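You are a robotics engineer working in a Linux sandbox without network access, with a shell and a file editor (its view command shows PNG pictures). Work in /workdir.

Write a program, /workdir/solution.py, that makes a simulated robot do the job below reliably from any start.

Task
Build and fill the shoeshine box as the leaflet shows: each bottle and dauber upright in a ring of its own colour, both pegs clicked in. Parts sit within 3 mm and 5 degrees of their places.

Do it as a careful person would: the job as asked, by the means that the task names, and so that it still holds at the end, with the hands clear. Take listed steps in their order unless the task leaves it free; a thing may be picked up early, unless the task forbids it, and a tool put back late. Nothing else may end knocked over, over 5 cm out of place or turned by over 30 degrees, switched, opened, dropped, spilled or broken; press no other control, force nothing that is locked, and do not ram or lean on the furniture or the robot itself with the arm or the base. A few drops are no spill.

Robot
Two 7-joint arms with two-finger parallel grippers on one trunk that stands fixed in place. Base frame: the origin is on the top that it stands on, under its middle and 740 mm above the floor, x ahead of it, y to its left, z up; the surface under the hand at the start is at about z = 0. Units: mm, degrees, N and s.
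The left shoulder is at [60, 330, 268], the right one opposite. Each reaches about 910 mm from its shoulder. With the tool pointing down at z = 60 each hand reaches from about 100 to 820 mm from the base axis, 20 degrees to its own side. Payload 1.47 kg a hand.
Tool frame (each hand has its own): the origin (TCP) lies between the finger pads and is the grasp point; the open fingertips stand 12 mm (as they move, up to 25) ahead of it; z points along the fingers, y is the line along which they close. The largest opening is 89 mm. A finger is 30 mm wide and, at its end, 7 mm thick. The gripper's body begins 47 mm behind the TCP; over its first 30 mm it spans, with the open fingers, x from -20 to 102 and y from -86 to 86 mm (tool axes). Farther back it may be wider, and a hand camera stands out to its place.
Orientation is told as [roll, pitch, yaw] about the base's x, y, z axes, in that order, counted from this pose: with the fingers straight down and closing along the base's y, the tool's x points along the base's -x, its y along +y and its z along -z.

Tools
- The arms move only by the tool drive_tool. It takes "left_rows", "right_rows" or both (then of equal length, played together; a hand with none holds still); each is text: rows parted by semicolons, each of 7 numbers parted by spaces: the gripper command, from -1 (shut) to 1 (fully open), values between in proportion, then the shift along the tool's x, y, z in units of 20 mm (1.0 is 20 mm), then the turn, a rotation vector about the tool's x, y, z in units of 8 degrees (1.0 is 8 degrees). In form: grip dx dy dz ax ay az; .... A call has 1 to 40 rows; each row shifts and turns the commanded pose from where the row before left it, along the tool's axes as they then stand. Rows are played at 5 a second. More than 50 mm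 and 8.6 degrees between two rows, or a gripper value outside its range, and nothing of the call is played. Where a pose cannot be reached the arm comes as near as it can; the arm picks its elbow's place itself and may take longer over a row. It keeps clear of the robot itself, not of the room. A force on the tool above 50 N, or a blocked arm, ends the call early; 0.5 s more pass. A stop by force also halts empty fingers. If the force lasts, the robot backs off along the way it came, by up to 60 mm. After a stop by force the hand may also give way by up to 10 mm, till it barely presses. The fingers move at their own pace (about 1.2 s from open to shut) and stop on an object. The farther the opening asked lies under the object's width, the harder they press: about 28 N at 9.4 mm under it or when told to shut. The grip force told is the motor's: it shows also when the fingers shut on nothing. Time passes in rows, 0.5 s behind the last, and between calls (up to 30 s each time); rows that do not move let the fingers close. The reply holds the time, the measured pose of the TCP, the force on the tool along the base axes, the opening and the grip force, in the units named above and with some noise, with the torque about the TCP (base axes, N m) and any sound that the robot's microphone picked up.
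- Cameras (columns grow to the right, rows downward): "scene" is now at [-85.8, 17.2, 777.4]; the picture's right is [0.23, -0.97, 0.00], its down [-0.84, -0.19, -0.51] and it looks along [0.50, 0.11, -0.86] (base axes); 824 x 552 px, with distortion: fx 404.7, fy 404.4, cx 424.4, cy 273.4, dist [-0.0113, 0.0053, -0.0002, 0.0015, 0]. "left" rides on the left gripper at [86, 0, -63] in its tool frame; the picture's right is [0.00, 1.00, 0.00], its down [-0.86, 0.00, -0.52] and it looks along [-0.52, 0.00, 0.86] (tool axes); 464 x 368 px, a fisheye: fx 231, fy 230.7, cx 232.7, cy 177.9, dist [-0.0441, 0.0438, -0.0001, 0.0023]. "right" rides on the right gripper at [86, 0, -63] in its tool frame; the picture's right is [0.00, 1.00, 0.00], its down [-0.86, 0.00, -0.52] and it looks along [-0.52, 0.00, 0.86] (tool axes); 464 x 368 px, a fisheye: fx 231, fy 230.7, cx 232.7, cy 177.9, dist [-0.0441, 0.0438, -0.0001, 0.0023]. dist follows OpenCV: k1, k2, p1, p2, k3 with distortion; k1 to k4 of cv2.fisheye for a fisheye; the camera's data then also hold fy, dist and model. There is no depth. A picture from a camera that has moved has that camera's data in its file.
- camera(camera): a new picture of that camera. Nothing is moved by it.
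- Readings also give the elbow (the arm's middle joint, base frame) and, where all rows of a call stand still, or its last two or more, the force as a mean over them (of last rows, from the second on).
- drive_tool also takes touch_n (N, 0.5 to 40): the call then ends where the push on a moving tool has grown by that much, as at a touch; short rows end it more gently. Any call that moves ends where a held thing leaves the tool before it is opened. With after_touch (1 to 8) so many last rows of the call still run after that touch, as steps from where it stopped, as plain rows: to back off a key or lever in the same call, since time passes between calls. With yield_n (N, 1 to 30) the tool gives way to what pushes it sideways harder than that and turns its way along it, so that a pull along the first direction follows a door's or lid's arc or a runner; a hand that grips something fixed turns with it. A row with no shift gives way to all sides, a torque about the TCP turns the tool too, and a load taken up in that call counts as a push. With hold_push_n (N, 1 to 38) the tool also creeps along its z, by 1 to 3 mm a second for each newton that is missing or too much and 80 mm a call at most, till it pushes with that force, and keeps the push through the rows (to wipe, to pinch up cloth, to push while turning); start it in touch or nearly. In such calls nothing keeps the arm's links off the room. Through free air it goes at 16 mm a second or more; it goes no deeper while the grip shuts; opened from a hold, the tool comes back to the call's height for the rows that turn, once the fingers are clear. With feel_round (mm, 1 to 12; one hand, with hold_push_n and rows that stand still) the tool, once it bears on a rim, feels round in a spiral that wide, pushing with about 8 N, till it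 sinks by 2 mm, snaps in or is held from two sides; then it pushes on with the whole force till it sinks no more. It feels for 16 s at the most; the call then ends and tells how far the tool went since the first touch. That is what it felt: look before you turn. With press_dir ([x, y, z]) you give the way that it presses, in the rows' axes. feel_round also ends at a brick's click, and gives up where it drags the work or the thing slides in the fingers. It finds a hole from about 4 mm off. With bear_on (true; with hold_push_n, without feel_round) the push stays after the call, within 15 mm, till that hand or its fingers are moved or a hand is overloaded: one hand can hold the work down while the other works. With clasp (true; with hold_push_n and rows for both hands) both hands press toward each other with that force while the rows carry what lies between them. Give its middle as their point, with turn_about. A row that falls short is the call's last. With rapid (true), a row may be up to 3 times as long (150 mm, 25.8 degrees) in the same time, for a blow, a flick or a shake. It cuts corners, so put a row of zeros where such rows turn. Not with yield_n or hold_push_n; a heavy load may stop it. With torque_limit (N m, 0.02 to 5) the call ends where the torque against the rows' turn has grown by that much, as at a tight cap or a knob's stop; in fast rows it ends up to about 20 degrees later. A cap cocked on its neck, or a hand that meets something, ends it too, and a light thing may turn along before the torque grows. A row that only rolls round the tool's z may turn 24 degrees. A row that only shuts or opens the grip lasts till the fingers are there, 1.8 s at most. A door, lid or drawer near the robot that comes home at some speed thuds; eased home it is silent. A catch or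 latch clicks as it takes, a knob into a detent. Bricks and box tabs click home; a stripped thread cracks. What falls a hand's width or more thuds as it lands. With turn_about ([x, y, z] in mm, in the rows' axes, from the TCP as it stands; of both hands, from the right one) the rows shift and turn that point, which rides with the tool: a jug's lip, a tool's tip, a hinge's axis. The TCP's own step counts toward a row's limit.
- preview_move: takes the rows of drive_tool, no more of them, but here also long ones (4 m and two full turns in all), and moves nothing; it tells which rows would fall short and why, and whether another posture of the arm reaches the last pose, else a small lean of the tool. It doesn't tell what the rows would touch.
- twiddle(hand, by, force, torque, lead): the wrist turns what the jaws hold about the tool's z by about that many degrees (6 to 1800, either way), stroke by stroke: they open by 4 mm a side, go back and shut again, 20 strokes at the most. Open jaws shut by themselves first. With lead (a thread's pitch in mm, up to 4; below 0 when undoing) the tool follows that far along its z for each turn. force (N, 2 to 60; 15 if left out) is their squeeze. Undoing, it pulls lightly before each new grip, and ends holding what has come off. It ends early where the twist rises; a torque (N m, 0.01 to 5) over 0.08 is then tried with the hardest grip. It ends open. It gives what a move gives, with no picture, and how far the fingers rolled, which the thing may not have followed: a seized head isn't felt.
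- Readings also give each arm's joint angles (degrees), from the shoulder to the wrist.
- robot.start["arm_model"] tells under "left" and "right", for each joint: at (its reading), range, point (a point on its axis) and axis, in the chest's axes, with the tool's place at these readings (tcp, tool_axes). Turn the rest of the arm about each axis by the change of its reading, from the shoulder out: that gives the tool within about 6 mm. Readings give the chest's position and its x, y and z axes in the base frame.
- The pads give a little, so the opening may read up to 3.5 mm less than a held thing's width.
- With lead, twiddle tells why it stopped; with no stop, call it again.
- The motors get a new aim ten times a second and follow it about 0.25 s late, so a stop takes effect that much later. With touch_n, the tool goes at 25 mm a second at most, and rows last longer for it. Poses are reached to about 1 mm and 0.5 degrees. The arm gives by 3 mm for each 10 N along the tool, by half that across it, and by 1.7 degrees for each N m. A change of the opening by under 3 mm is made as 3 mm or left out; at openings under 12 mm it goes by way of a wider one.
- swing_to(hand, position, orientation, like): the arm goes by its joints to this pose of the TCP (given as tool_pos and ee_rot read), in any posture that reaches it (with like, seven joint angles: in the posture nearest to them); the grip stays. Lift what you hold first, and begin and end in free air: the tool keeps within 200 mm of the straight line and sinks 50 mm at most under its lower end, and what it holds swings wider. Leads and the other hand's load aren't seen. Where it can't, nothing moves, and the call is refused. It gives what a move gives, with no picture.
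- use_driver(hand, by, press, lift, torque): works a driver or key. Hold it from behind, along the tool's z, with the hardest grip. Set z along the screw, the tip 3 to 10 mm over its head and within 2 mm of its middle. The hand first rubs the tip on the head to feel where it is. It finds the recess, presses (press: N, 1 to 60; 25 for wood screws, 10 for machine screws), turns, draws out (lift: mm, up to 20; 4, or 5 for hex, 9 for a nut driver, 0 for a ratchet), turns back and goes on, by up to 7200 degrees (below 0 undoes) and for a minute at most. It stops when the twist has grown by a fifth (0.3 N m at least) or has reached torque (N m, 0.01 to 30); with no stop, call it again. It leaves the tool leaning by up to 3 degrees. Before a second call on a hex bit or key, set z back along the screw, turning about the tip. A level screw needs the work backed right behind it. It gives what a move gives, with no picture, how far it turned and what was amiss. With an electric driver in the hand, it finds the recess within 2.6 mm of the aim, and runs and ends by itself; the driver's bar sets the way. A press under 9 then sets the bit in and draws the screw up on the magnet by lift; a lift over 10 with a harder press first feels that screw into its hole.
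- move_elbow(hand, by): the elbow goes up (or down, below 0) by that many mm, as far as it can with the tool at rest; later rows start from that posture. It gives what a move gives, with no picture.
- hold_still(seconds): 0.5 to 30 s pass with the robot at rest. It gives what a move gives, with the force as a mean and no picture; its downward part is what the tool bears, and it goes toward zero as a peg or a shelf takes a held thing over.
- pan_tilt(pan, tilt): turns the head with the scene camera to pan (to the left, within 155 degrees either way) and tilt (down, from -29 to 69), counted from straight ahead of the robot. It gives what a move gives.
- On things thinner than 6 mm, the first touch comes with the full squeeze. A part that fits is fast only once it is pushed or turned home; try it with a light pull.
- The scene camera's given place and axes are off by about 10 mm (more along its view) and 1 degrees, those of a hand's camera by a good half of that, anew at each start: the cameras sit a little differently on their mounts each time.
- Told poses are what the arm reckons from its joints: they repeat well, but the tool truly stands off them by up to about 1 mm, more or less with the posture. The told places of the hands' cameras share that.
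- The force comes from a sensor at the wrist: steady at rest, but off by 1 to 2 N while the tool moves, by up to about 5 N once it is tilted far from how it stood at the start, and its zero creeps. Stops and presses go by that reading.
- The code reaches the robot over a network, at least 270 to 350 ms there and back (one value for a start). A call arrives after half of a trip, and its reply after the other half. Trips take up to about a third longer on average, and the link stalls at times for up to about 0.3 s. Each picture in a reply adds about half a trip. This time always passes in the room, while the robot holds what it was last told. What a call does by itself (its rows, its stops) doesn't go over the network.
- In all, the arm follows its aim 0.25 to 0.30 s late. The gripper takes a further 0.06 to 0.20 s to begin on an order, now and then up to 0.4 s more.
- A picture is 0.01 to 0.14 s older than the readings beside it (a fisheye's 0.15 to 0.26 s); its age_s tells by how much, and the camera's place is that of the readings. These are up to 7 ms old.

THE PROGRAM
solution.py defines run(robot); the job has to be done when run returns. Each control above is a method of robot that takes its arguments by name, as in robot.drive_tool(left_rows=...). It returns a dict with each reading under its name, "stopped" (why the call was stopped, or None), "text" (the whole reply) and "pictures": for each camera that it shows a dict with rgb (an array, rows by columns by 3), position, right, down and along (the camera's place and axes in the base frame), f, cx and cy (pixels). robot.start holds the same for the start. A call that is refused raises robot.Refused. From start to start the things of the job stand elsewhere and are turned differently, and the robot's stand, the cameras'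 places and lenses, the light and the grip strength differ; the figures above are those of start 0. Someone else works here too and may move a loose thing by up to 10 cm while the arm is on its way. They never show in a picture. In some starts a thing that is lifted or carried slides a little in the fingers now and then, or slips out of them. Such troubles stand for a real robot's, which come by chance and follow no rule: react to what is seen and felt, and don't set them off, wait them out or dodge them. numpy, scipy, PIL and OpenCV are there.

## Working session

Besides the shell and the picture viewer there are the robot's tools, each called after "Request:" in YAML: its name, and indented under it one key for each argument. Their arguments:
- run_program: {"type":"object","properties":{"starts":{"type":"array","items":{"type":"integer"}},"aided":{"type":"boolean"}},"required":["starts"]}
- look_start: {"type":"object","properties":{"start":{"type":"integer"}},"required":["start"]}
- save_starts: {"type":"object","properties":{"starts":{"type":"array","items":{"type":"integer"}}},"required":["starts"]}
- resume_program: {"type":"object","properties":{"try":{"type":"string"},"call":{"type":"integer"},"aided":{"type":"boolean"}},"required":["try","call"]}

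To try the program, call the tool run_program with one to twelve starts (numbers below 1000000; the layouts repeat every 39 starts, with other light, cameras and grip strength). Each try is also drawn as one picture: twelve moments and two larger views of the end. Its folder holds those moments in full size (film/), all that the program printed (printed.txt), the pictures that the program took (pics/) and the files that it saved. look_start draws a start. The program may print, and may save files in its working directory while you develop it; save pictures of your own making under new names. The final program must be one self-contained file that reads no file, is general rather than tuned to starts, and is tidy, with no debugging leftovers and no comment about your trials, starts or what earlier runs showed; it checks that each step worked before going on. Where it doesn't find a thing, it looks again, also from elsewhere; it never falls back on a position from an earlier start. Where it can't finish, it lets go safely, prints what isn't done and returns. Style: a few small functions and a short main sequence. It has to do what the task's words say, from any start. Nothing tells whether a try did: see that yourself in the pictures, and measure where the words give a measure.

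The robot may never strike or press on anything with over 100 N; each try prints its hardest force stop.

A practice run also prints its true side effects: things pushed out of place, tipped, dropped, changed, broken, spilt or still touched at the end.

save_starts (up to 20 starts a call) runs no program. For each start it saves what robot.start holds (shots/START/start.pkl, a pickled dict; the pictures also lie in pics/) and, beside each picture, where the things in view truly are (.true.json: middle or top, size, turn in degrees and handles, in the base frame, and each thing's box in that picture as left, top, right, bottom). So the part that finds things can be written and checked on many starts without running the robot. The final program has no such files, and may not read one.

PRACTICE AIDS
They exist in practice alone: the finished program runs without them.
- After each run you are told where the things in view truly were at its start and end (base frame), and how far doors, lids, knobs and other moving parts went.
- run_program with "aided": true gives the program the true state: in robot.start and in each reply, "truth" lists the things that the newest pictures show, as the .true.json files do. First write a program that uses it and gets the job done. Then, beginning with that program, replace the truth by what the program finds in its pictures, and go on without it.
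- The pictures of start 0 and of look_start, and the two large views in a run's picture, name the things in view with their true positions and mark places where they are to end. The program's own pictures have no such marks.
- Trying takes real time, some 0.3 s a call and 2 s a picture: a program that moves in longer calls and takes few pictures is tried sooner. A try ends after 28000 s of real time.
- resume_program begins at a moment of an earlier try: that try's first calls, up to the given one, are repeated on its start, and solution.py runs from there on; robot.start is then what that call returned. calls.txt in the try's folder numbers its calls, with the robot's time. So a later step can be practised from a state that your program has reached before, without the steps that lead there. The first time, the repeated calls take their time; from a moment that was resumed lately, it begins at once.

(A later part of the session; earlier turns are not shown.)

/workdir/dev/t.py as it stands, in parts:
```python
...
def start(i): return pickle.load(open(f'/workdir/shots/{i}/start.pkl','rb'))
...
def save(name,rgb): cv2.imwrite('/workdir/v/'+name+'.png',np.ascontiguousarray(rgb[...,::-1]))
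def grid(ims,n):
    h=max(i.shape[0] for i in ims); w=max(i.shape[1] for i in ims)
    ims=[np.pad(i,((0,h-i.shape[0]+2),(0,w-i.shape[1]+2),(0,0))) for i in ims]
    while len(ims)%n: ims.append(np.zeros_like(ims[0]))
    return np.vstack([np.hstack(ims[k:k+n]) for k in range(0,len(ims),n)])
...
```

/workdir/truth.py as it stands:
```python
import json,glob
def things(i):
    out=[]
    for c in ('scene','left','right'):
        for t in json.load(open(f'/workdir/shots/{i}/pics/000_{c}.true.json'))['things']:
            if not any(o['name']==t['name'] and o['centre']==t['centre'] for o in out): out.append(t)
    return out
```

View /workdir/start0/pics/000_scene.png

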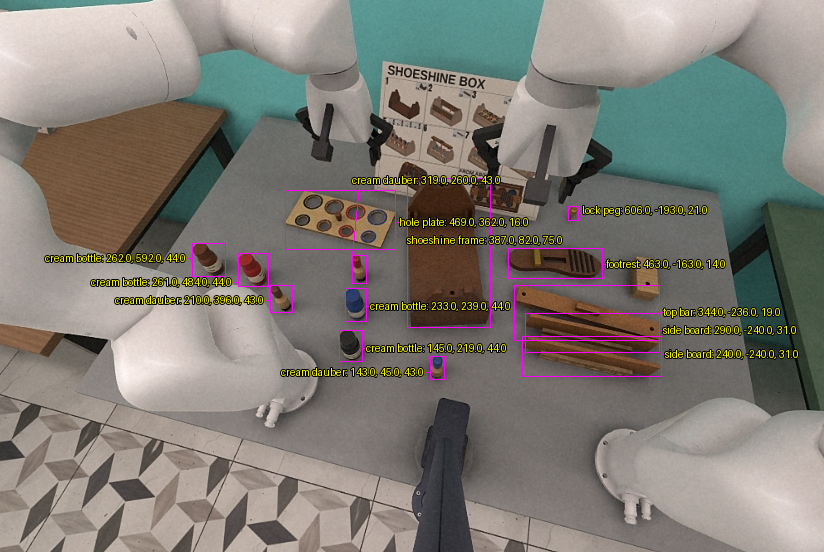

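```bash
cd /workdir && cat dev/lay.py; ls v; ls runs/008_start24 runs/008_start24/pics | head -80; python3 -c "
from truth import things
for t in things(0): print(t)
"; cat solution.py
```

```text
from t import *
ims=[]
for i in range(39):
    im=np.full((240,400,3),255,np.uint8); s=.27
    P=lambda x,y:(int(190-y*s),int(215-x*s))
    for y,r in ((330,63),(-330,63)): cv2.circle(im,P(60,y),int(r*s),(150,150,150),-1)
    for t in things(i):
        x,y,_=t['centre']; a,b,_=t['size']; c=Rot.from_euler('z',t['yaw'],degrees=True).as_matrix()[:2,:2]
        col={'cream bottle':(255,0,0),'cream dauber':(0,0,255),'lock peg':(0,160,0)}.get(t['name'],(0,0,0))
        if a==b: cv2.circle(im,P(x,y),int(a/2*s+.5),col,-1)
        else:
            q=np.array([[1,1],[1,-1],[-1,-1],[-1,1]])*[a/2,b/2]@c.T+[x,y]
            cv2.polylines(im,[np.array([P(*v) for v in q])],True,col,1,cv2.LINE_AA)
    cv2.putText(im,str(i),(5,20),0,.7,(0,0,0),2); ims.append(im)
    T=[t for t in things(i) if t['name'] in('cream bottle','cream dauber','lock peg')]
    for t in T:
        x,y,_=t['centre']; d=min(np.hypot(x-60,y-330),np.hypot(x-60,y+330))
        if d<190 or x<110 or t['tilt']: print(i,t['name'],x,y,'d base %.0f'%d,'tilt',t['tilt'])
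save('a',grid(ims,5))
for i in (0,1,2,3):
    for c,p in start(i)['pictures'].items(): print(i,c,p['f'],p['fy'],p['cx'],p['cy'],p['dist'],p['rgb'].shape)
a.png
b.png
runs/008_start24:
calls.txt
film
film.png
log.json
pics
printed.txt
solution.py

runs/008_start24/pics:
000_left.json
000_left.png
000_right.json
000_right.png
000_scene.json
000_scene.png
009_right.json
009_right.png
013_right.json
013_right.png
017_right.json
017_right.png
021_right.json
021_right.png
025_right.json
025_right.png
031_left.json
031_left.png
035_left.json
035_left.png
038_left.json
038_left.png
042_left.json
042_left.png
046_left.json
046_left.png
049_scene.json
049_scene.png
054_right.json
054_right.png
063_right.json
063_right.png
067_left.json
067_left.png
071_left.json
071_left.png
074_left.json
074_left.png
085_scene.json
085_scene.png
090_right.json
090_right.png
097_right.json
097_right.png
101_left.json
101_left.png
104_left.json
104_left.png
108_left.json
108_left.png
118_scene.json
118_scene.png
122_right.json
122_right.png
129_right.json
129_right.png
133_left.json
133_left.png
136_left.json
136_left.png
139_left.json
139_left.png
149_scene.json
149_scene.png
153_left.json
153_left.png
160_left.json
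160_left.png
164_right.json
164_right.png
{'name': 'shoeshine frame', 'centre': [387.0, 82.0, 75.0], 'size': [284.0, 160.0, 150.0], 'yaw': -164.0, 'tilt': 0, 'foot_top_z': [0.0, 150.0], 'box': [407, 178, 490, 327]}
{'name': 'side board', 'centre': [240.0, -240.0, 31.0], 'size': [251.0, 8.0, 50.0], 'yaw': -90.0, 'tilt': 0, 'foot_top_z': [6.0, 56.0], 'box': [522, 336, 661, 376]}
{'name': 'side board', 'centre': [290.0, -240.0, 31.0], 'size': [251.0, 8.0, 50.0], 'yaw': -90.0, 'tilt': 0, 'foot_top_z': [6.0, 56.0], 'box': [525, 313, 659, 352]}
{'name': 'cream bottle', 'centre': [145.0, 219.0, 44.0], 'size': [36.0, 36.0, 87.0], 'yaw': -123.0, 'tilt': 0, 'foot_top_z': [0.0, 87.0], 'box': [339, 330, 362, 361]}
{'name': 'cream dauber', 'centre': [81.0, 419.0, 43.0], 'size': [24.0, 24.0, 86.0], 'yaw': -116.0, 'tilt': 0, 'foot_top_z': [0.0, 86.0]}
{'name': 'cream bottle', 'centre': [262.0, 592.0, 44.0], 'size': [36.0, 36.0, 87.0], 'yaw': -174.0, 'tilt': 0, 'foot_top_z': [0.0, 87.0], 'box': [192, 243, 225, 276]}
{'name': 'cream dauber', 'centre': [210.0, 396.0, 43.0], 'size': [24.0, 24.0, 86.0], 'yaw': -168.0, 'tilt': 0, 'foot_top_z': [0.0, 86.0], 'box': [270, 285, 292, 312]}
{'name': 'cream bottle', 'centre': [261.0, 484.0, 44.0], 'size': [36.0, 36.0, 87.0], 'yaw': -58.0, 'tilt': 0, 'foot_top_z': [0.0, 87.0], 'box': [238, 253, 268, 286]}
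{'name': 'cream dauber', 'centre': [319.0, 260.0, 43.0], 'size': [24.0, 24.0, 86.0], 'yaw': 26.0, 'tilt': 0, 'foot_top_z': [0.0, 86.0], 'box': [352, 255, 366, 283]}
{'name': 'cream bottle', 'centre': [233.0, 239.0, 44.0], 'size': [36.0, 36.0, 87.0], 'yaw': 123.0, 'tilt': 0, 'foot_top_z': [0.0, 87.0], 'box': [345, 288, 366, 321]}
{'name': 'cream dauber', 'centre': [143.0, 45.0, 43.0], 'size': [24.0, 24.0, 86.0], 'yaw': 85.0, 'tilt': 0, 'foot_top_z': [0.0, 86.0], 'box': [430, 356, 444, 379]}
{'name': 'hole plate', 'centre': [469.0, 362.0, 16.0], 'size': [250.0, 111.0, 32.0], 'yaw': -93.0, 'tilt': 0, 'foot_top_z': [0.0, 32.0], 'box': [285, 190, 395, 249]}
{'name': 'top bar', 'centre': [344.0, -236.0, 19.0], 'size': [296.0, 40.0, 38.0], 'yaw': -94.0, 'tilt': 0, 'foot_top_z': [0.0, 38.0], 'box': [514, 285, 659, 340]}
{'name': 'footrest', 'centre': [463.0, -163.0, 14.0], 'size': [210.0, 71.0, 27.0], 'yaw': -80.0, 'tilt': 0, 'foot_top_z': [0.0, 27.0], 'box': [508, 248, 602, 278]}
{'name': 'lock peg', 'centre': [692.0, -164.0, 21.0], 'size': [18.0, 18.0, 41.0], 'yaw': 108.0, 'tilt': 0, 'foot_top_z': [0.0, 41.0]}
{'name': 'lock peg', 'centre': [606.0, -193.0, 21.0], 'size': [18.0, 18.0, 41.0], 'yaw': 79.0, 'tilt': 0, 'foot_top_z': [0.0, 41.0], 'box': [568, 206, 578, 220]}
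exec(open('/workdir/dev/base.py').read()); exec(open('/workdir/dev/mv.py').read())
import json
LOG=[]
def run(robot):
    L=Hand(robot,'left'); R=Hand(robot,'right')
    L.swing(*unpolar('left',[330,50,380,0,0,0])); R.swing(*unpolar('right',[330,-50,380,0,0,0]))
    def settle(H):
        a=H.p-H.cp; H.last=robot.hold_still(seconds=1); print(H.n,'settle',a.round(1),(H.p-H.cp).round(1),np.round(rpy(H.R@H.cR.T@DOWN),1))
    for H in (L,R): settle(H); H.sync()
    def see(H,X,d,Q,tag):
        H.go(np.array(X)-Q@ALONG*d-Q@CAM,Q,rest=0); settle(H); H.look(); LOG.append((tag,H.n,L.p.tolist(),L.R.tolist(),R.p.tolist(),R.R.tolist()))
    def find(name,near):
        T=[t for t in robot.camera(camera='scene')['truth'] if t['name']==name]
        return min(T,key=lambda t:np.linalg.norm(np.array(t['centre'][:2])-near))
    for H,s in ((R,-1),(L,1)):
        for az,pit,d in ((s*90,0,330),(0,0,330),(0,-25,350),(-s*90,-10,340),(s*45,15,370)):
            see(H,[340,-32,60],d,aim(az,pit),'frame')
        H.go(*unpolar(H.n,[330,s*50,380,0,0,0]))
    for name,near,H,O,z,w,s in (('top bar',(534,-564),R,L,22,60,1),('footrest',(451,-312),R,L,13,88,1),('lock peg',(356,-257),R,L,36,40,1),('hole plate',(426,282),L,R,27,40,-1),('cream bottle',(203,480),L,R,76,55,-1),('cream dauber',(290,330),L,R,74,40,-1)):
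        t=find(name,near); x,y,_=t['centre']; print(t)
        az=np.degrees(np.arctan2(y-BASE[H.n][1],x-60))
        if 'cream' not in name and 'peg' not in name: az=az+(t['yaw']-az+90)%180-90
        if 'peg' in name: az=0
        H.grip=w/44.5-1; H.go([x,y,230],aim(az)); H.go([x,y,z+60]); settle(H); H.look(); LOG.append(('pre '+name,H.n))
        H.line([x,y,z],step=10,touch_n=8); H.fingers(0); print('grip',H.last[H.n+'_grip_width'],H.last[H.n+'_grip_force'],H.p,H.F)
        H.line([x,y,330],step=30); X=np.array([380,-s*90,330.]); H.go(X,aim(0),step=30); settle(H); print('held',H.last[H.n+'_grip_width'],H.F,H.last[H.n+'_moment']); H.look(); LOG.append(('own '+name,H.n,H.p.tolist(),H.R.tolist()))
        X=X-[0,0,20]
        for a,pit,d in ((s*90,55,240),(s*70,78,240),(s*45,25,270)):
            see(O,X,d,aim(a,pit),name)
        O.go(*unpolar(O.n,[330,s*50,380,0,0,0]))
        H.go([x,y,330],aim(az),step=30); H.line([x,y,z+15],step=30); H.line([x,y,z-1],step=5,touch_n=4); print('down',H.p,H.F); H.fingers(w); H.line([x,y,250])
        H.go(*unpolar(H.n,[330,-s*50,380,0,0,0]))
    json.dump(LOG,open('log.json','w'))
```

```bash
cd /workdir && python3 -c "
import sys; sys.path.insert(0,'dev')
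from t import *
s=start(0)
for k,v in s.items():
    if k=='pictures':
        for c,p in v.items(): print(c,{a:(b if a!='rgb' else b.shape) for a,b in p.items()})
    elif k!='text': print(k,v)
"
python3 - <<'E'
import sys; sys.path.insert(0,'/workdir/dev')
from t import *
import glob
fs=sorted(glob.glob('/workdir/runs/008_start24/pics/*.png'))
print(len(fs))
save('g8',grid([cv2.resize(cv2.imread(f)[...,::-1],(232,184)) for f in fs[:48]],8))
E
```

```text
stopped None
t 0.0
left_tool_pos [427.7, 280.7, 273.9]
left_ee_rot [0.0, 0.0, 0.0]
left_wrist_force [0.0, 0.0, 0.0]
left_moment [0.0, 0.0, 0.0]
left_grip_width 88.8
left_grip_force 0.1
left_joint angles [50.1, -26.2, -35.8, 129.4, -15.7, 73.0, -158.2]
left_elbow [24.9, 420.0, 550.0]
right_tool_pos [317.4, -34.6, 380.2]
right_ee_rot [0.0, -0.1, 0.1]
right_wrist_force [0.0, 0.0, 0.0]
right_moment [0.0, 0.0, 0.0]
right_grip_width 88.8
right_grip_force 0.1
right_joint angles [40.5, -16.0, 7.0, 108.3, 1.9, 87.6, -133.0]
right_elbow [32.0, -345.1, 564.0]
chest position [-0.1, 0.0, 268.0]
chest axes [[1.0, -0.0002, 0.0], [0.0002, 1.0, 0.0], [0.0, 0.0, 1.0]]
head pan, tilt [13.0, 59.4]
scene {'position': array([-85.8,  17.2, 777.4]), 'right': array([ 0.2253, -0.9743,  0.    ]), 'down': array([-0.8382, -0.1938, -0.5097]), 'along': array([ 0.4966,  0.1148, -0.8603]), 'f': 404.7, 'cx': 424.4, 'cy': 273.4, 'fy': 404.4, 'dist': array([-0.0113,  0.0053, -0.0002,  0.0015,  0.    ]), 'model': 'radial', 'age_s': 0.044, 'rgb': (552, 824, 3)}
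right {'position': array([232.5, -34.2, 443.8]), 'right': array([-1.8e-03,  1.0e+00, -4.0e-04]), 'down': array([0.8552, 0.0018, 0.5184]), 'along': array([ 5.184e-01,  5.000e-04, -8.552e-01]), 'f': 231.0, 'cx': 232.7, 'cy': 177.9, 'fy': 230.7, 'dist': array([-0.0441,  0.0438, -0.0001,  0.0023]), 'model': 'fisheye', 'age_s': 0.225, 'rgb': (368, 464, 3)}
left {'position': array([341.2, 281.3, 336.8]), 'right': array([ 5.e-04,  1.e+00, -5.e-04]), 'down': array([ 8.555e-01, -2.000e-04,  5.178e-01]), 'along': array([ 5.178e-01, -7.000e-04, -8.555e-01]), 'f': 231.0, 'cx': 232.7, 'cy': 177.9, 'fy': 230.7, 'dist': array([-0.0441,  0.0438, -0.0001,  0.0023]), 'model': 'fisheye', 'age_s': 0.231, 'rgb': (368, 464, 3)}
arm_model {'left': {'at': [50.07, -26.24, -35.83, 129.39, -15.68, 73.0, -158.18], 'range': [[-175.0, 175.0], [-116.0, 118.0], [-175.0, 175.0], [-3.0, 181.0], [-175.0, 175.0], [-95.0, 178.0], [-175.0, 175.0]], 'point': [[60.0, 330.0, 0.0], [60.0, 330.0, 0.0], [-23.1, 429.3, 262.8], [24.9, 419.8, 281.7], [357.0, 309.3, 252.9], [357.0, 309.3, 252.9], [427.6, 281.0, 156.0]], 'axis': [[0.0, 0.0, -1.0], [0.7668, 0.6418, 0.0], [0.2838, -0.3391, -0.8969], [0.2847, 0.923, -0.2588], [-0.8877, 0.3558, 0.2922], [0.3719, 0.9283, -0.0003], [0.0, 0.0004, 1.0]], 'slides': [False, False, False, False, False, False, False], 'tcp': [427.6, 280.9, 6.2], 'tool_axes': [[-1.0, 0.0003, 0.0], [0.0003, 1.0, -0.0004], [0.0, -0.0004, -1.0]]}, 'right': {'at': [40.5, -16.04, 6.95, 108.31, 1.87, 87.58, -133.0], 'range': [[-175.0, 175.0], [-116.0, 118.0], [-175.0, 175.0], [-3.0, 181.0], [-175.0, 175.0], [-95.0, 178.0], [-175.0, 175.0]], 'point': [[60.0, -330.0, 0.0], [60.0, -330.0, 0.0], [-1.6, -382.6, 281.6], [32.4, -345.2, 296.0], [265.6, -90.4, 359.2], [265.6, -90.4, 359.2], [317.5, -34.7, 262.2]],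 'axis': [[0.0, 0.0, 1.0], [-0.6494, 0.7604, 0.0], [-0.2101, -0.1794, 0.9611], [-0.7331, 0.6793, -0.0334], [0.6801, 0.7319, -0.0416], [-0.7326, 0.6807, -0.0008], [0.0009, -0.0001, -1.0]], 'slides': [False, False, False, False, False, False, False], 'tcp': [317.6, -34.8, 112.4], 'tool_axes': [[-1.0, -0.0018, -0.0009], [-0.0018, 1.0, -0.0001], [0.0009, -0.0001, -1.0]]}}
49
```

View /workdir/v/g8.png

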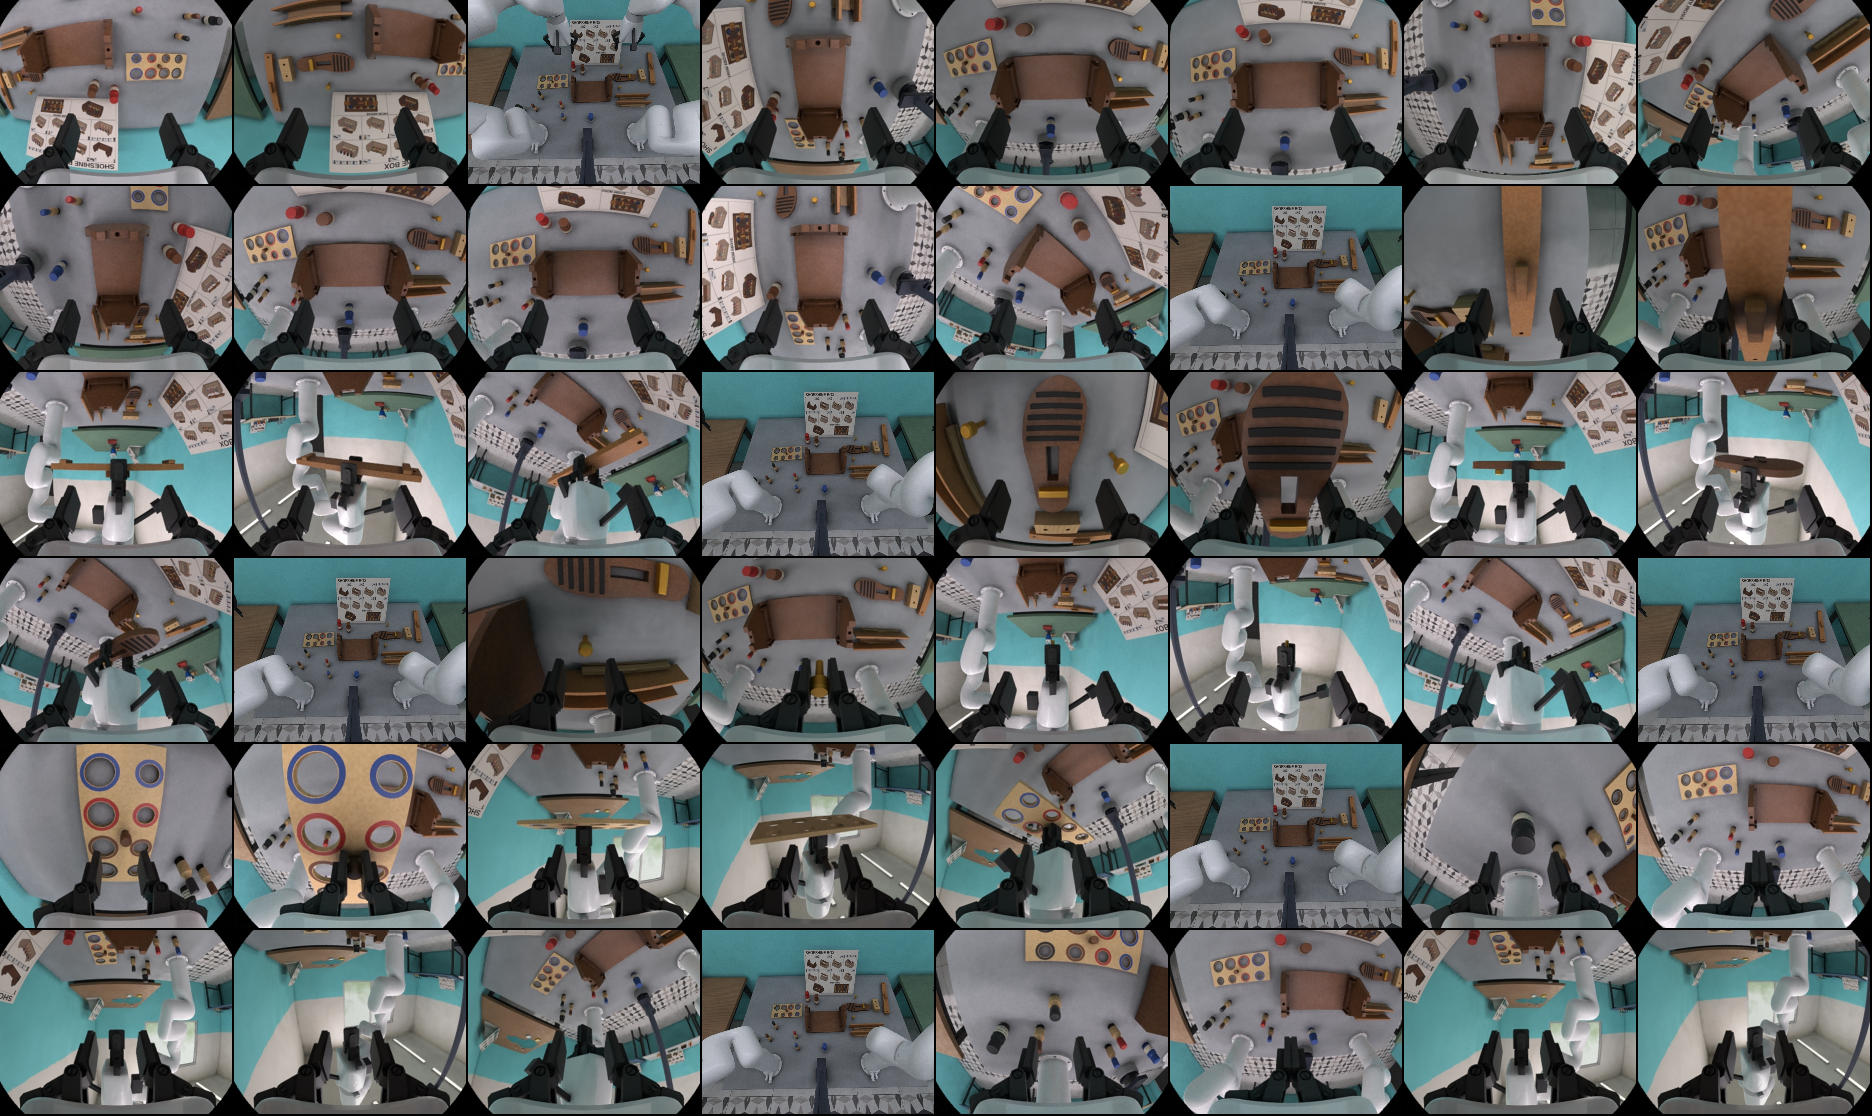

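```bash
cd /workdir/dev && python3 lay.py | head -120
```

```text
0 cream bottle 145.0 219.0 d base 140 tilt 0
0 cream dauber 81.0 419.0 d base 91 tilt 0
0 cream dauber 210.0 396.0 d base 164 tilt 0
1 cream bottle 196.0 376.0 d base 144 tilt 0
1 lock peg 68.0 -215.0 d base 115 tilt 0
2 cream dauber 139.0 413.0 d base 115 tilt 0
2 cream bottle 197.0 362.0 d base 141 tilt 0
2 cream dauber 127.0 185.0 d base 160 tilt 0
3 cream bottle 101.0 121.0 d base 213 tilt 0
3 cream dauber 66.0 -48.0 d base 282 tilt 0
4 cream dauber 185.0 208.0 d base 175 tilt 0
4 cream bottle 133.0 493.0 d base 179 tilt 0
4 cream dauber 176.0 322.0 d base 116 tilt 0
5 cream dauber 216.0 398.0 d base 170 tilt 0
5 cream bottle 141.0 249.0 d base 115 tilt 0
5 cream dauber 102.0 82.0 d base 252 tilt 0
6 cream bottle 102.0 120.0 d base 214 tilt 0
6 cream dauber 212.0 398.0 d base 167 tilt 0
6 lock peg 118.0 -474.0 d base 155 tilt 0
7 cream dauber 94.0 -53.0 d base 279 tilt 0
7 cream dauber 167.0 179.0 d base 185 tilt 0
7 cream bottle 223.0 308.0 d base 164 tilt 0
7 cream dauber 43.0 217.0 d base 114 tilt 0
7 cream dauber 200.0 415.0 d base 164 tilt 0
8 cream bottle 136.0 228.0 d base 127 tilt 0
8 cream dauber 99.0 119.0 d base 215 tilt 0
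9 cream dauber 134.0 169.0 d base 177 tilt 0
10 cream bottle 99.0 204.0 d base 132 tilt 0
10 cream dauber 161.0 462.0 d base 166 tilt 0
10 cream dauber 164.0 238.0 d base 139 tilt 0
11 cream dauber 85.0 423.0 d base 96 tilt 0
11 cream dauber 102.0 119.0 d base 215 tilt 0
11 cream bottle 67.0 215.0 d base 115 tilt 0
11 cream dauber 148.0 445.0 d base 145 tilt 0
12 cream bottle 217.0 350.0 d base 158 tilt 0
12 cream bottle 165.0 343.0 d base 106 tilt 0
12 cream bottle 197.0 443.0 d base 178 tilt 0
12 cream dauber 69.0 167.0 d base 163 tilt 0
12 cream bottle 80.0 76.0 d base 255 tilt 0
13 cream dauber 81.0 468.0 d base 140 tilt 0
13 cream dauber 200.0 256.0 d base 158 tilt 0
13 cream bottle 63.0 219.0 d base 111 tilt 0
13 lock peg 121.0 -228.0 d base 119 tilt 0
14 cream dauber 106.0 215.0 d base 124 tilt 0
14 cream bottle 19.0 555.0 d base 229 tilt 0
14 cream dauber 124.0 477.0 d base 160 tilt 0
15 cream bottle 80.0 86.0 d base 245 tilt 0
15 cream dauber 63.0 184.0 d base 146 tilt 0
15 cream dauber 166.0 -226.0 d base 148 tilt 0
16 cream dauber 108.0 409.0 d base 92 tilt 0
16 cream dauber 231.0 315.0 d base 172 tilt 0
16 cream bottle 169.0 291.0 d base 116 tilt 0
17 cream bottle 98.0 195.0 d base 140 tilt 0
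18 cream bottle 67.0 539.0 d base 209 tilt 0
18 cream dauber 203.0 310.0 d base 144 tilt 0
18 cream bottle 228.0 364.0 d base 171 tilt 0
19 cream bottle 200.0 294.0 d base 145 tilt 0
19 cream bottle 206.0 214.0 d base 186 tilt 0
19 cream dauber 61.0 -63.0 d base 267 tilt 0
19 cream dauber 106.0 -135.0 d base 200 tilt 0
20 cream dauber 90.0 138.0 d base 194 tilt 0
21 cream bottle 181.0 195.0 d base 181 tilt 0
21 cream dauber 185.0 251.0 d base 148 tilt 0
21 cream dauber 118.0 225.0 d base 120 tilt 0
21 cream dauber 107.0 -147.0 d base 189 tilt 0
21 cream bottle 89.0 39.0 d base 292 tilt 0
22 cream dauber 47.0 218.0 d base 113 tilt 0
22 cream bottle 106.0 147.0 d base 189 tilt 0
22 cream dauber 103.0 -182.0 d base 154 tilt 0
23 cream dauber 84.0 473.0 d base 145 tilt 0
23 cream bottle 66.0 214.0 d base 116 tilt 0
23 cream dauber 202.0 257.0 d base 160 tilt 0
24 cream dauber 215.0 373.0 d base 161 tilt 0
25 cream bottle 165.0 215.0 d base 156 tilt 0
26 cream bottle 233.0 398.0 d base 186 tilt 0
26 cream bottle 108.0 -59.0 d base 275 tilt 0
26 cream dauber 198.0 240.0 d base 165 tilt 0
26 lock peg 40.0 -122.0 d base 209 tilt 0
27 cream dauber 158.0 222.0 d base 146 tilt 0
27 cream dauber 213.0 308.0 d base 155 tilt 0
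28 cream dauber 119.0 229.0 d base 117 tilt 0
28 lock peg 207.0 -353.0 d base 149 tilt 0
29 cream bottle 187.0 354.0 d base 129 tilt 0
30 cream dauber 88.0 164.0 d base 168 tilt 0
30 cream dauber 177.0 252.0 d base 141 tilt 0
31 cream dauber 224.0 321.0 d base 164 tilt 0
31 cream bottle 213.0 405.0 d base 170 tilt 0
31 cream dauber 35.0 111.0 d base 220 tilt 0
32 cream bottle 156.0 -238.0 d base 133 tilt 0
32 cream bottle 80.0 179.0 d base 152 tilt 0
32 lock peg 509.0 -686.0 d base 573 tilt 5
33 cream dauber 125.0 232.0 d base 118 tilt 0
33 cream bottle 52.0 210.0 d base 120 tilt 0
34 cream bottle 57.0 182.0 d base 148 tilt 0
34 cream dauber 235.0 364.0 d base 178 tilt 0
34 lock peg 173.0 -441.0 d base 158 tilt 0
35 cream bottle 170.0 367.0 d base 116 tilt 0
36 cream dauber 85.0 158.0 d base 174 tilt 0
36 cream bottle 20.0 103.0 d base 230 tilt 0
36 lock peg 63.0 -452.0 d base 122 tilt 0
37 cream bottle 106.0 646.0 d base 319 tilt 0
37 cream dauber 165.0 209.0 d base 160 tilt 0
37 cream dauber 224.0 393.0 d base 176 tilt 0
38 cream bottle 132.0 240.0 d base 115 tilt 0
0 scene 404.7 404.4 424.4 273.4 [-0.0113  0.0053 -0.0002  0.0015  0.    ] (552, 824, 3)
0 right 231.0 230.7 232.7 177.9 [-0.0441  0.0438 -0.0001  0.0023] (368, 464, 3)
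0 left 231.0 230.7 232.7 177.9 [-0.0441  0.0438 -0.0001  0.0023] (368, 464, 3)
1 scene 344.6 344.4 424.4 273.4 [-0.0113  0.0053 -0.0002  0.0015  0.    ] (552, 824, 3)
1 right 231.0 230.7 232.7 177.9 [-0.0441  0.0438 -0.0001  0.0023] (368, 464, 3)
1 left 231.0 230.7 232.7 177.9 [-0.0441  0.0438 -0.0001  0.0023] (368, 464, 3)
2 scene 365.3 365.1 424.4 273.4 [-0.0113  0.0053 -0.0002  0.0015  0.    ] (552, 824, 3)
2 right 231.0 230.7 232.7 177.9 [-0.0441  0.0438 -0.0001  0.0023] (368, 464, 3)
2 left 231.0 230.7 232.7 177.9 [-0.0441  0.0438 -0.0001  0.0023] (368, 464, 3)
3 scene 320.4 320.2 424.4 273.4 [-0.0113  0.0053 -0.0002  0.0015  0.    ] (552, 824, 3)
3 right 231.0 230.7 232.7 177.9 [-0.0441  0.0438 -0.0001  0.0023] (368, 464, 3)
3 left 231.0 230.7 232.7 177.9 [-0.0441  0.0438 -0.0001  0.0023] (368, 464, 3)
```

View /workdir/v/a.png

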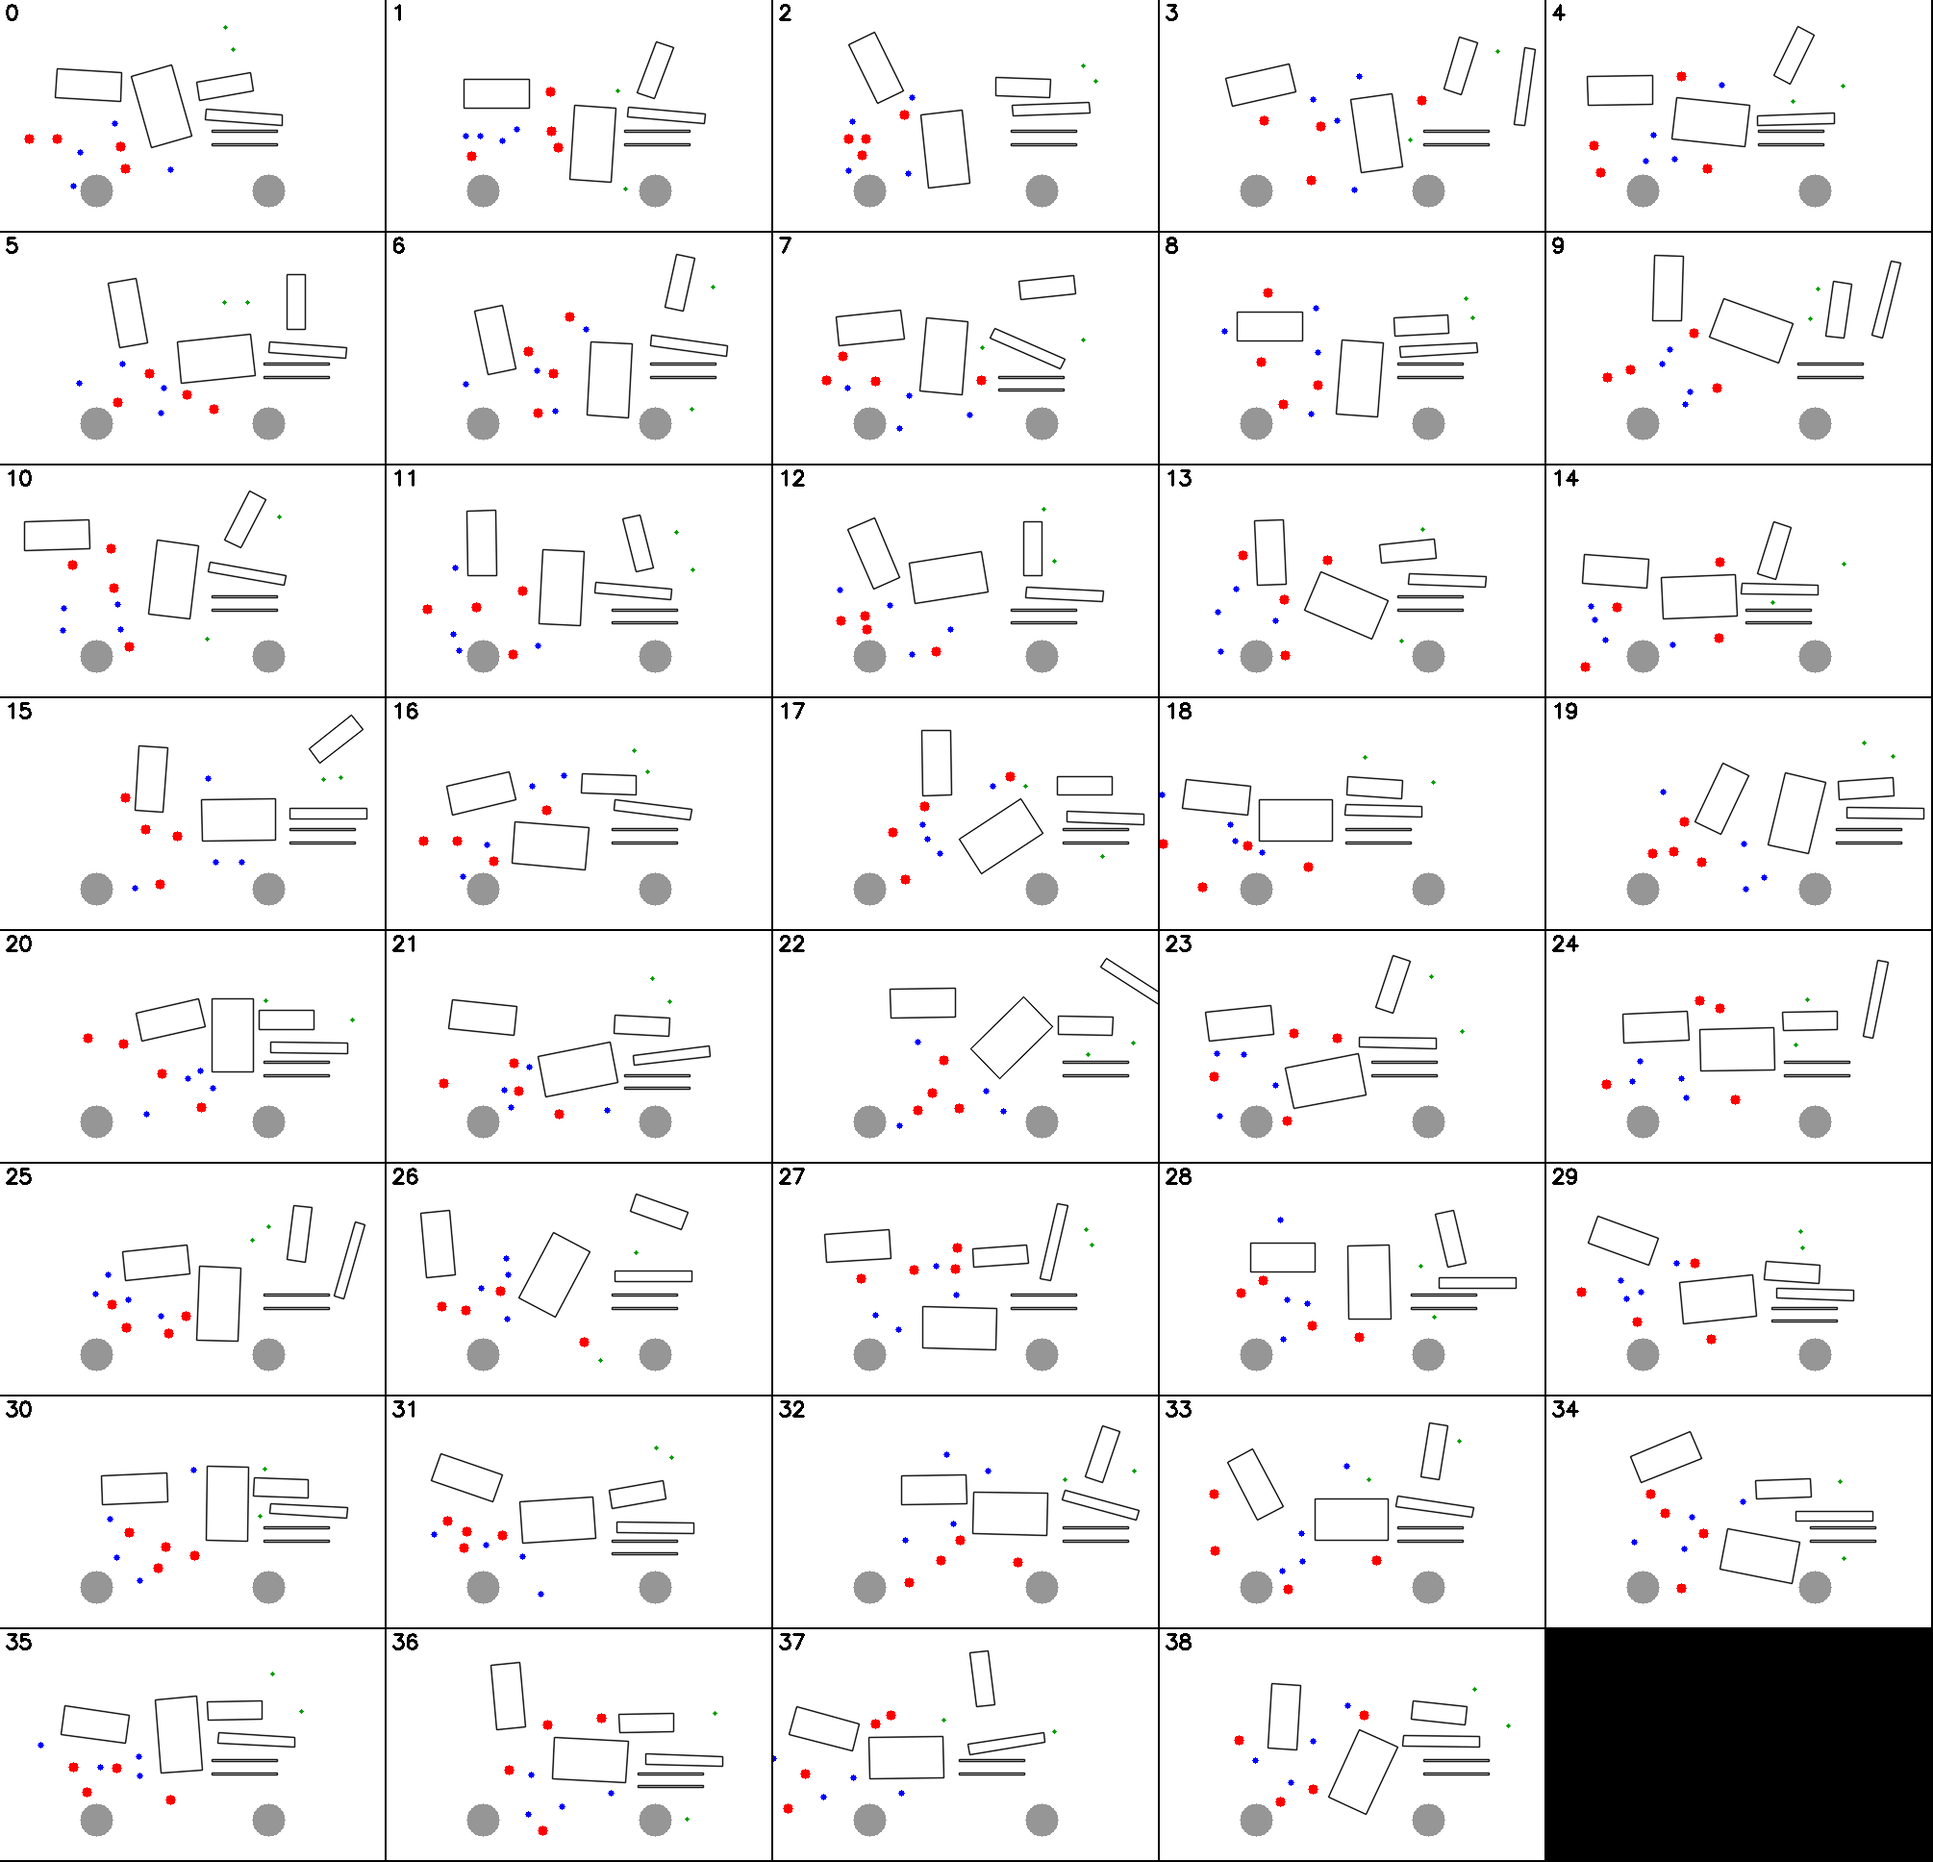

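```bash
cd /workdir
python3 - <<'E'
import sys; sys.path.insert(0,'/workdir/dev')
from t import *
for i in range(39):
    T=things(i); f=[t for t in T if 'frame' in t['name']][0]; b=sorted(t['centre'][:2] for t in T if 'board' in t['name'])
    x,y,_=f['centre']; a=np.radians(f['yaw']); u=np.array([np.cos(a),np.sin(a)]); v=np.array([-u[1],u[0]]); c=np.array([x,y])
    P=[c+s*68*v for s in (1,-1)]+[c+s*134*u for s in (1,-1)]
    n={k:sum(k in t['name'] for t in T) for k in('bottle','dauber','peg')}
    print(i,'frame',x,y,f['yaw'],'pole d',[int(np.hypot(*p)) for p in P],'R d',[int(np.hypot(*(p-[60,-330]))) for p in P],'boards',b,'r',int(np.hypot(b[0][0]-60,b[0][1]+330)),list(n.values()))
E
grep -h -i -A3 "preview\|fall short" runs/006_start19/printed.txt | head -30
```

```text
0 frame 387.0 82.0 -164.0 pole d [406, 396, 262, 529] R d [489, 568, 424, 639] boards [[240.0, -240.0], [290.0, -240.0]] r 201 [4, 4, 2]
1 frame 242.0 -91.0 -4.0 pole d [247, 285, 388, 135] R d [359, 246, 390, 253] boards [[240.0, -340.0], [290.0, -340.0]] r 180 [4, 4, 2]
2 frame 222.0 41.0 6.0 pole d [240, 230, 359, 92] R d [465, 347, 485, 358] boards [[240.0, -340.0], [290.0, -340.0]] r 180 [4, 4, 2]
3 frame 285.0 -131.0 -172.0 pole d [355, 282, 213, 432] R d [268, 342, 202, 418] boards [[240.0, -440.0], [290.0, -440.0]] r 210 [4, 4, 2]
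4 frame 326.0 70.0 -96.0 pole d [398, 269, 318, 396] R d [515, 452, 366, 602] boards [[240.0, -240.0], [290.0, -240.0]] r 201 [4, 4, 2]
5 frame 311.0 -129.0 -84.0 pole d [397, 278, 417, 297] R d [380, 266, 273, 409] boards [[240.0, -440.0], [290.0, -440.0]] r 210 [4, 4, 2]
6 frame 231.0 -157.0 177.0 pole d [319, 250, 178, 399] R d [197, 297, 183, 347] boards [[240.0, -440.0], [290.0, -440.0]] r 210 [4, 4, 2]
7 frame 321.0 45.0 -5.0 pole d [345, 315, 455, 195] R d [516, 399, 536, 407] boards [[190.0, -290.0], [240.0, -290.0]] r 136 [4, 4, 2]
8 frame 235.0 -67.0 176.0 pole d [266, 239, 116, 376] R d [258, 376, 275, 399] boards [[240.0, -340.0], [290.0, -340.0]] r 180 [4, 4, 2]
9 frame 420.0 -85.0 70.0 pole d [361, 495, 467, 429] R d [399, 478, 549, 335] boards [[240.0, -390.0], [290.0, -390.0]] r 189 [4, 4, 2]
10 frame 357.0 36.0 173.0 pole d [350, 379, 230, 490] R d [415, 530, 416, 554] boards [[240.0, -240.0], [290.0, -240.0]] r 201 [4, 4, 2]
11 frame 326.0 29.0 -3.0 pole d [343, 324, 460, 195] R d [504, 391, 532, 389] boards [[190.0, -290.0], [240.0, -290.0]] r 136 [4, 4, 2]
12 frame 365.0 28.0 99.0 pole d [298, 433, 379, 399] R d [420, 523, 566, 396] boards [[190.0, -340.0], [240.0, -340.0]] r 130 [4, 4, 2]
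13 frame 258.0 -15.0 67.0 pole d [195, 323, 328, 247] R d [367, 388, 504, 240] boards [[240.0, -340.0], [290.0, -340.0]] r 180 [4, 4, 2]
14 frame 290.0 115.0 -88.0 pole d [376, 248, 295, 378] R d [537, 471, 389, 621] boards [[190.0, -190.0], [240.0, -190.0]] r 191 [4, 4, 2]
15 frame 328.0 -215.0 -89.0 pole d [450, 338, 480, 335] R d [355, 230, 271, 364] boards [[240.0, -540.0], [290.0, -540.0]] r 276 [4, 4, 2]
16 frame 229.0 73.0 -95.0 pole d [304, 179, 225, 317] R d [462, 421, 312, 566] boards [[240.0, -290.0], [290.0, -290.0]] r 184 [4, 4, 2]
17 frame 265.0 -174.0 123.0 pole d [296, 349, 201, 442] R d [189, 325, 299, 281] boards [[240.0, -540.0], [290.0, -540.0]] r 276 [4, 4, 2]
18 frame 325.0 180.0 -90.0 pole d [432, 313, 328, 451] R d [609, 546, 460, 696] boards [[240.0, -140.0], [290.0, -140.0]] r 261 [4, 4, 2]
19 frame 353.0 -261.0 -13.0 pole d [416, 470, 564, 320] R d [336, 277, 425, 190] boards [[240.0, -540.0], [290.0, -540.0]] r 276 [4, 4, 2]
20 frame 395.0 -194.0 180.0 pole d [473, 414, 325, 563] R d [341, 392, 242, 488] boards [[240.0, -440.0], [290.0, -440.0]] r 210 [4, 4, 2]
21 frame 263.0 -34.0 -79.0 pole d [330, 201, 332, 256] R d [410, 314, 281, 462] boards [[190.0, -340.0], [240.0, -340.0]] r 130 [4, 4, 2]
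22 frame 385.0 -215.0 -46.0 pole d [465, 426, 570, 315] R d [407, 284, 418, 313] boards [[240.0, -540.0], [290.0, -540.0]] r 276 [4, 4, 2]
23 frame 218.0 64.0 -79.0 pole d [294, 159, 252, 274] R d [464, 391, 320, 541] boards [[240.0, -240.0], [290.0, -240.0]] r 201 [4, 4, 2]
24 frame 340.0 -32.0 -89.0 pole d [409, 274, 380, 352] R d [458, 364, 326, 513] boards [[240.0, -340.0], [290.0, -340.0]] r 180 [4, 4, 2]
25 frame 256.0 -139.0 178.0 pole d [327, 267, 181, 415] R d [229, 326, 205, 378] boards [[240.0, -440.0], [290.0, -440.0]] r 210 [4, 4, 2]
26 frame 368.0 56.0 -28.0 pole d [416, 336, 486, 276] R d [560, 427, 534, 487] boards [[240.0, -290.0], [290.0, -290.0]] r 184 [4, 4, 2]
27 frame 163.0 -14.0 -91.0 pole d [231, 95, 218, 204] R d [358, 319, 208, 462] boards [[240.0, -340.0], [290.0, -340.0]] r 180 [4, 4, 2]
28 frame 340.0 -103.0 1.0 pole d [340, 381, 484, 231] R d [405, 323, 473, 267] boards [[240.0, -390.0], [290.0, -390.0]] r 189 [4, 4, 2]
29 frame 274.0 43.0 -84.0 pole d [345, 209, 301, 314] R d [473, 394, 330, 544] boards [[190.0, -290.0], [240.0, -290.0]] r 136 [4, 4, 2]
30 frame 384.0 -173.0 179.0 pole d [452, 399, 302, 546] R d [334, 395, 247, 483] boards [[240.0, -440.0], [290.0, -440.0]] r 210 [4, 4, 2]
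31 frame 321.0 44.0 -86.0 pole d [391, 256, 342, 358] R d [501, 416, 361, 566] boards [[190.0, -290.0], [240.0, -290.0]] r 136 [4, 4, 2]
32 frame 345.0 -209.0 -91.0 pole d [463, 346, 484, 355] R d [372, 249, 282, 384] boards [[240.0, -540.0], [290.0, -540.0]] r 276 [4, 4, 2]
33 frame 323.0 -35.0 -90.0 pole d [392, 257, 364, 337] R d [443, 353, 308, 503] boards [[240.0, -340.0], [290.0, -340.0]] r 180 [4, 4, 2]
34 frame 183.0 -118.0 79.0 pole d [156, 282, 209, 295] R d [231, 274, 374, 126] boards [[240.0, -440.0], [290.0, -440.0]] r 210 [4, 4, 2]
35 frame 390.0 15.0 -175.0 pole d [399, 392, 256, 524] R d [435, 524, 386, 584] boards [[240.0, -240.0], [290.0, -240.0]] r 201 [4, 4, 2]
36 frame 294.0 -80.0 -93.0 pole d [371, 238, 357, 305] R d [389, 303, 254, 453] boards [[190.0, -390.0], [240.0, -390.0]] r 143 [4, 4, 2]
37 frame 302.0 191.0 -89.0 pole d [416, 301, 309, 442] R d [607, 548, 457, 697] boards [[240.0, -140.0], [290.0, -140.0]] r 261 [4, 4, 2]
38 frame 246.0 -79.0 -25.0 pole d [275, 258, 391, 126] R d [379, 246, 363, 314] boards [[240.0, -440.0], [290.0, -440.0]] r 210 [4, 4, 2]
0 0 130 8 left hand would fall short: row 8 (row 8: joint 2, 4 at its end (1 is at the shoulder); short by 26.0 mm and 0.0 degrees; another posture of the arm reaches the last pose)
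0 0 110 8 left hand would fall short: row 7, 8 (row 7: joint 2, 4 at its end (1 is at the shoulder); short by 12.0 mm and 0.0 degrees; no clear posture reaches the last pose from here; it does with the tool turned by [-5.0, 14.0, 0.0] degrees about the base axes)
0 0 90 9 left hand would fall short: row 8, 9 (row 8: joint 2, 4 at its end (1 is at the shoulder); short by 29.0 mm and 0.0 degrees; no clear posture reaches the last pose from here)
0 15 200 7 every row is in reach
0 15 160 7 every row is in reach
0 15 130 8 every row is in reach
--
0 15 90 9 left hand would fall short: row 9 (row 9: the arm would meet the robot's body; short by 14.0 mm and 1.0 degrees; no clear posture reaches the last pose from here; it does with the tool turned by [-13.0, 6.0, 3.0] degrees about the base axes)
0 30 200 7 every row is in reach
0 30 160 7 every row is in reach
0 30 130 8 every row is in reach
--
90 0 130 12 left hand would fall short: row 10, 11, 12 (row 10: the arm would meet the robot's body; short by 4.0 mm and 1.0 degrees; no clear posture reaches the last pose from here)
90 15 200 12 every row is in reach
90 15 160 12 every row is in reach
90 15 130 12 left hand would fall short: row 12 (row 12: the arm would meet the robot's body; short by 18.0 mm and 8.0 degrees; no clear posture reaches the last pose from here; it does with the tool turned by [-10.0, 28.0, 0.0] degrees about the base axes)
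90 30 200 12 every row is in reach
90 30 160 12 every row is in reach
90 30 130 12 left hand would fall short: row 12 (row 12: the arm would meet the robot's body; short by 6.0 mm and 2.0 degrees; no clear posture reaches the last pose from here; it does with the tool turned by [-5.0, 14.0, 0.0] degrees about the base axes)
90 45 200 13 every row is in reach
90 45 160 13 every row is in reach
90 45 130 13 every row is in reach
90 45 110 13 left hand would fall short: row 13 (row 13: the arm would meet the robot's body; short by 18.0 mm and 8.0 degrees; no clear posture reaches the last pose from here; it does with the tool turned by [-10.0, 28.0, 0.0] degrees about the base axes)
160 0 200 21 every row is in reach
160 0 160 21 left hand would fall short: row 20, 21 (row 20: joint 4, 7 at its end (1 is at the shoulder); short by 10.0 mm and 8.0 degrees; no clear posture reaches the last pose from here; it does with the tool turned by [-15.0, 0.0, 0.0] degrees about the base axes)
160 15 200 21 every row is in reach
160 15 160 21 every row is in reach
160 15 130 21 left hand would fall short: row 21 (row 21: the arm would meet the robot's body; short by 9.0 mm and 7.0 degrees; no clear posture reaches the last pose from here; it does with the tool turned by [-15.0, 0.0, 4.0] degrees about the base axes)
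160 30 200 21 every row is in reach
160 30 160 21 every row is in reach
```

Request:
look_start:
  start: 27

```text
t: 0.0
left_tool_pos: [385.1, 69.5, 281.7]
left_ee_rot: [0.0, 0.0, -0.1]
left_wrist_force: [0.0, 0.0, 0.0]
left_moment: [0.0, 0.0, 0.0]
left_grip_width: 88.8
left_grip_force: 0.0
left_joint angles: [39.7, -11.8, -0.9, 120.6, -0.2, 71.2, -141.2]
left_elbow: [54.1, 336.0, 566.1]
right_tool_pos: [387.2, -254.6, 339.0]
right_ee_rot: [-0.1, -0.1, 0.0]
right_wrist_force: [0.0, 0.0, 0.0]
right_moment: [0.0, 0.0, 0.0]
right_grip_width: 88.8
right_grip_force: 0.0
right_joint angles: [74.6, -42.4, -41.6, 123.3, -26.7, 90.8, -139.0]
right_elbow: [49.0, -502.1, 511.1]
chest position: [0.0, -0.2, 267.9]
chest axes: [[1.0, -0.0002, 0.0], [0.0002, 1.0, 0.0], [0.0, 0.0, 1.0]]
head pan, tilt: [0.1, 61.7]
pictures: runs/009_start27/pics/000_scene.png, runs/009_start27/pics/000_right.png, runs/009_start27/pics/000_left.png
```

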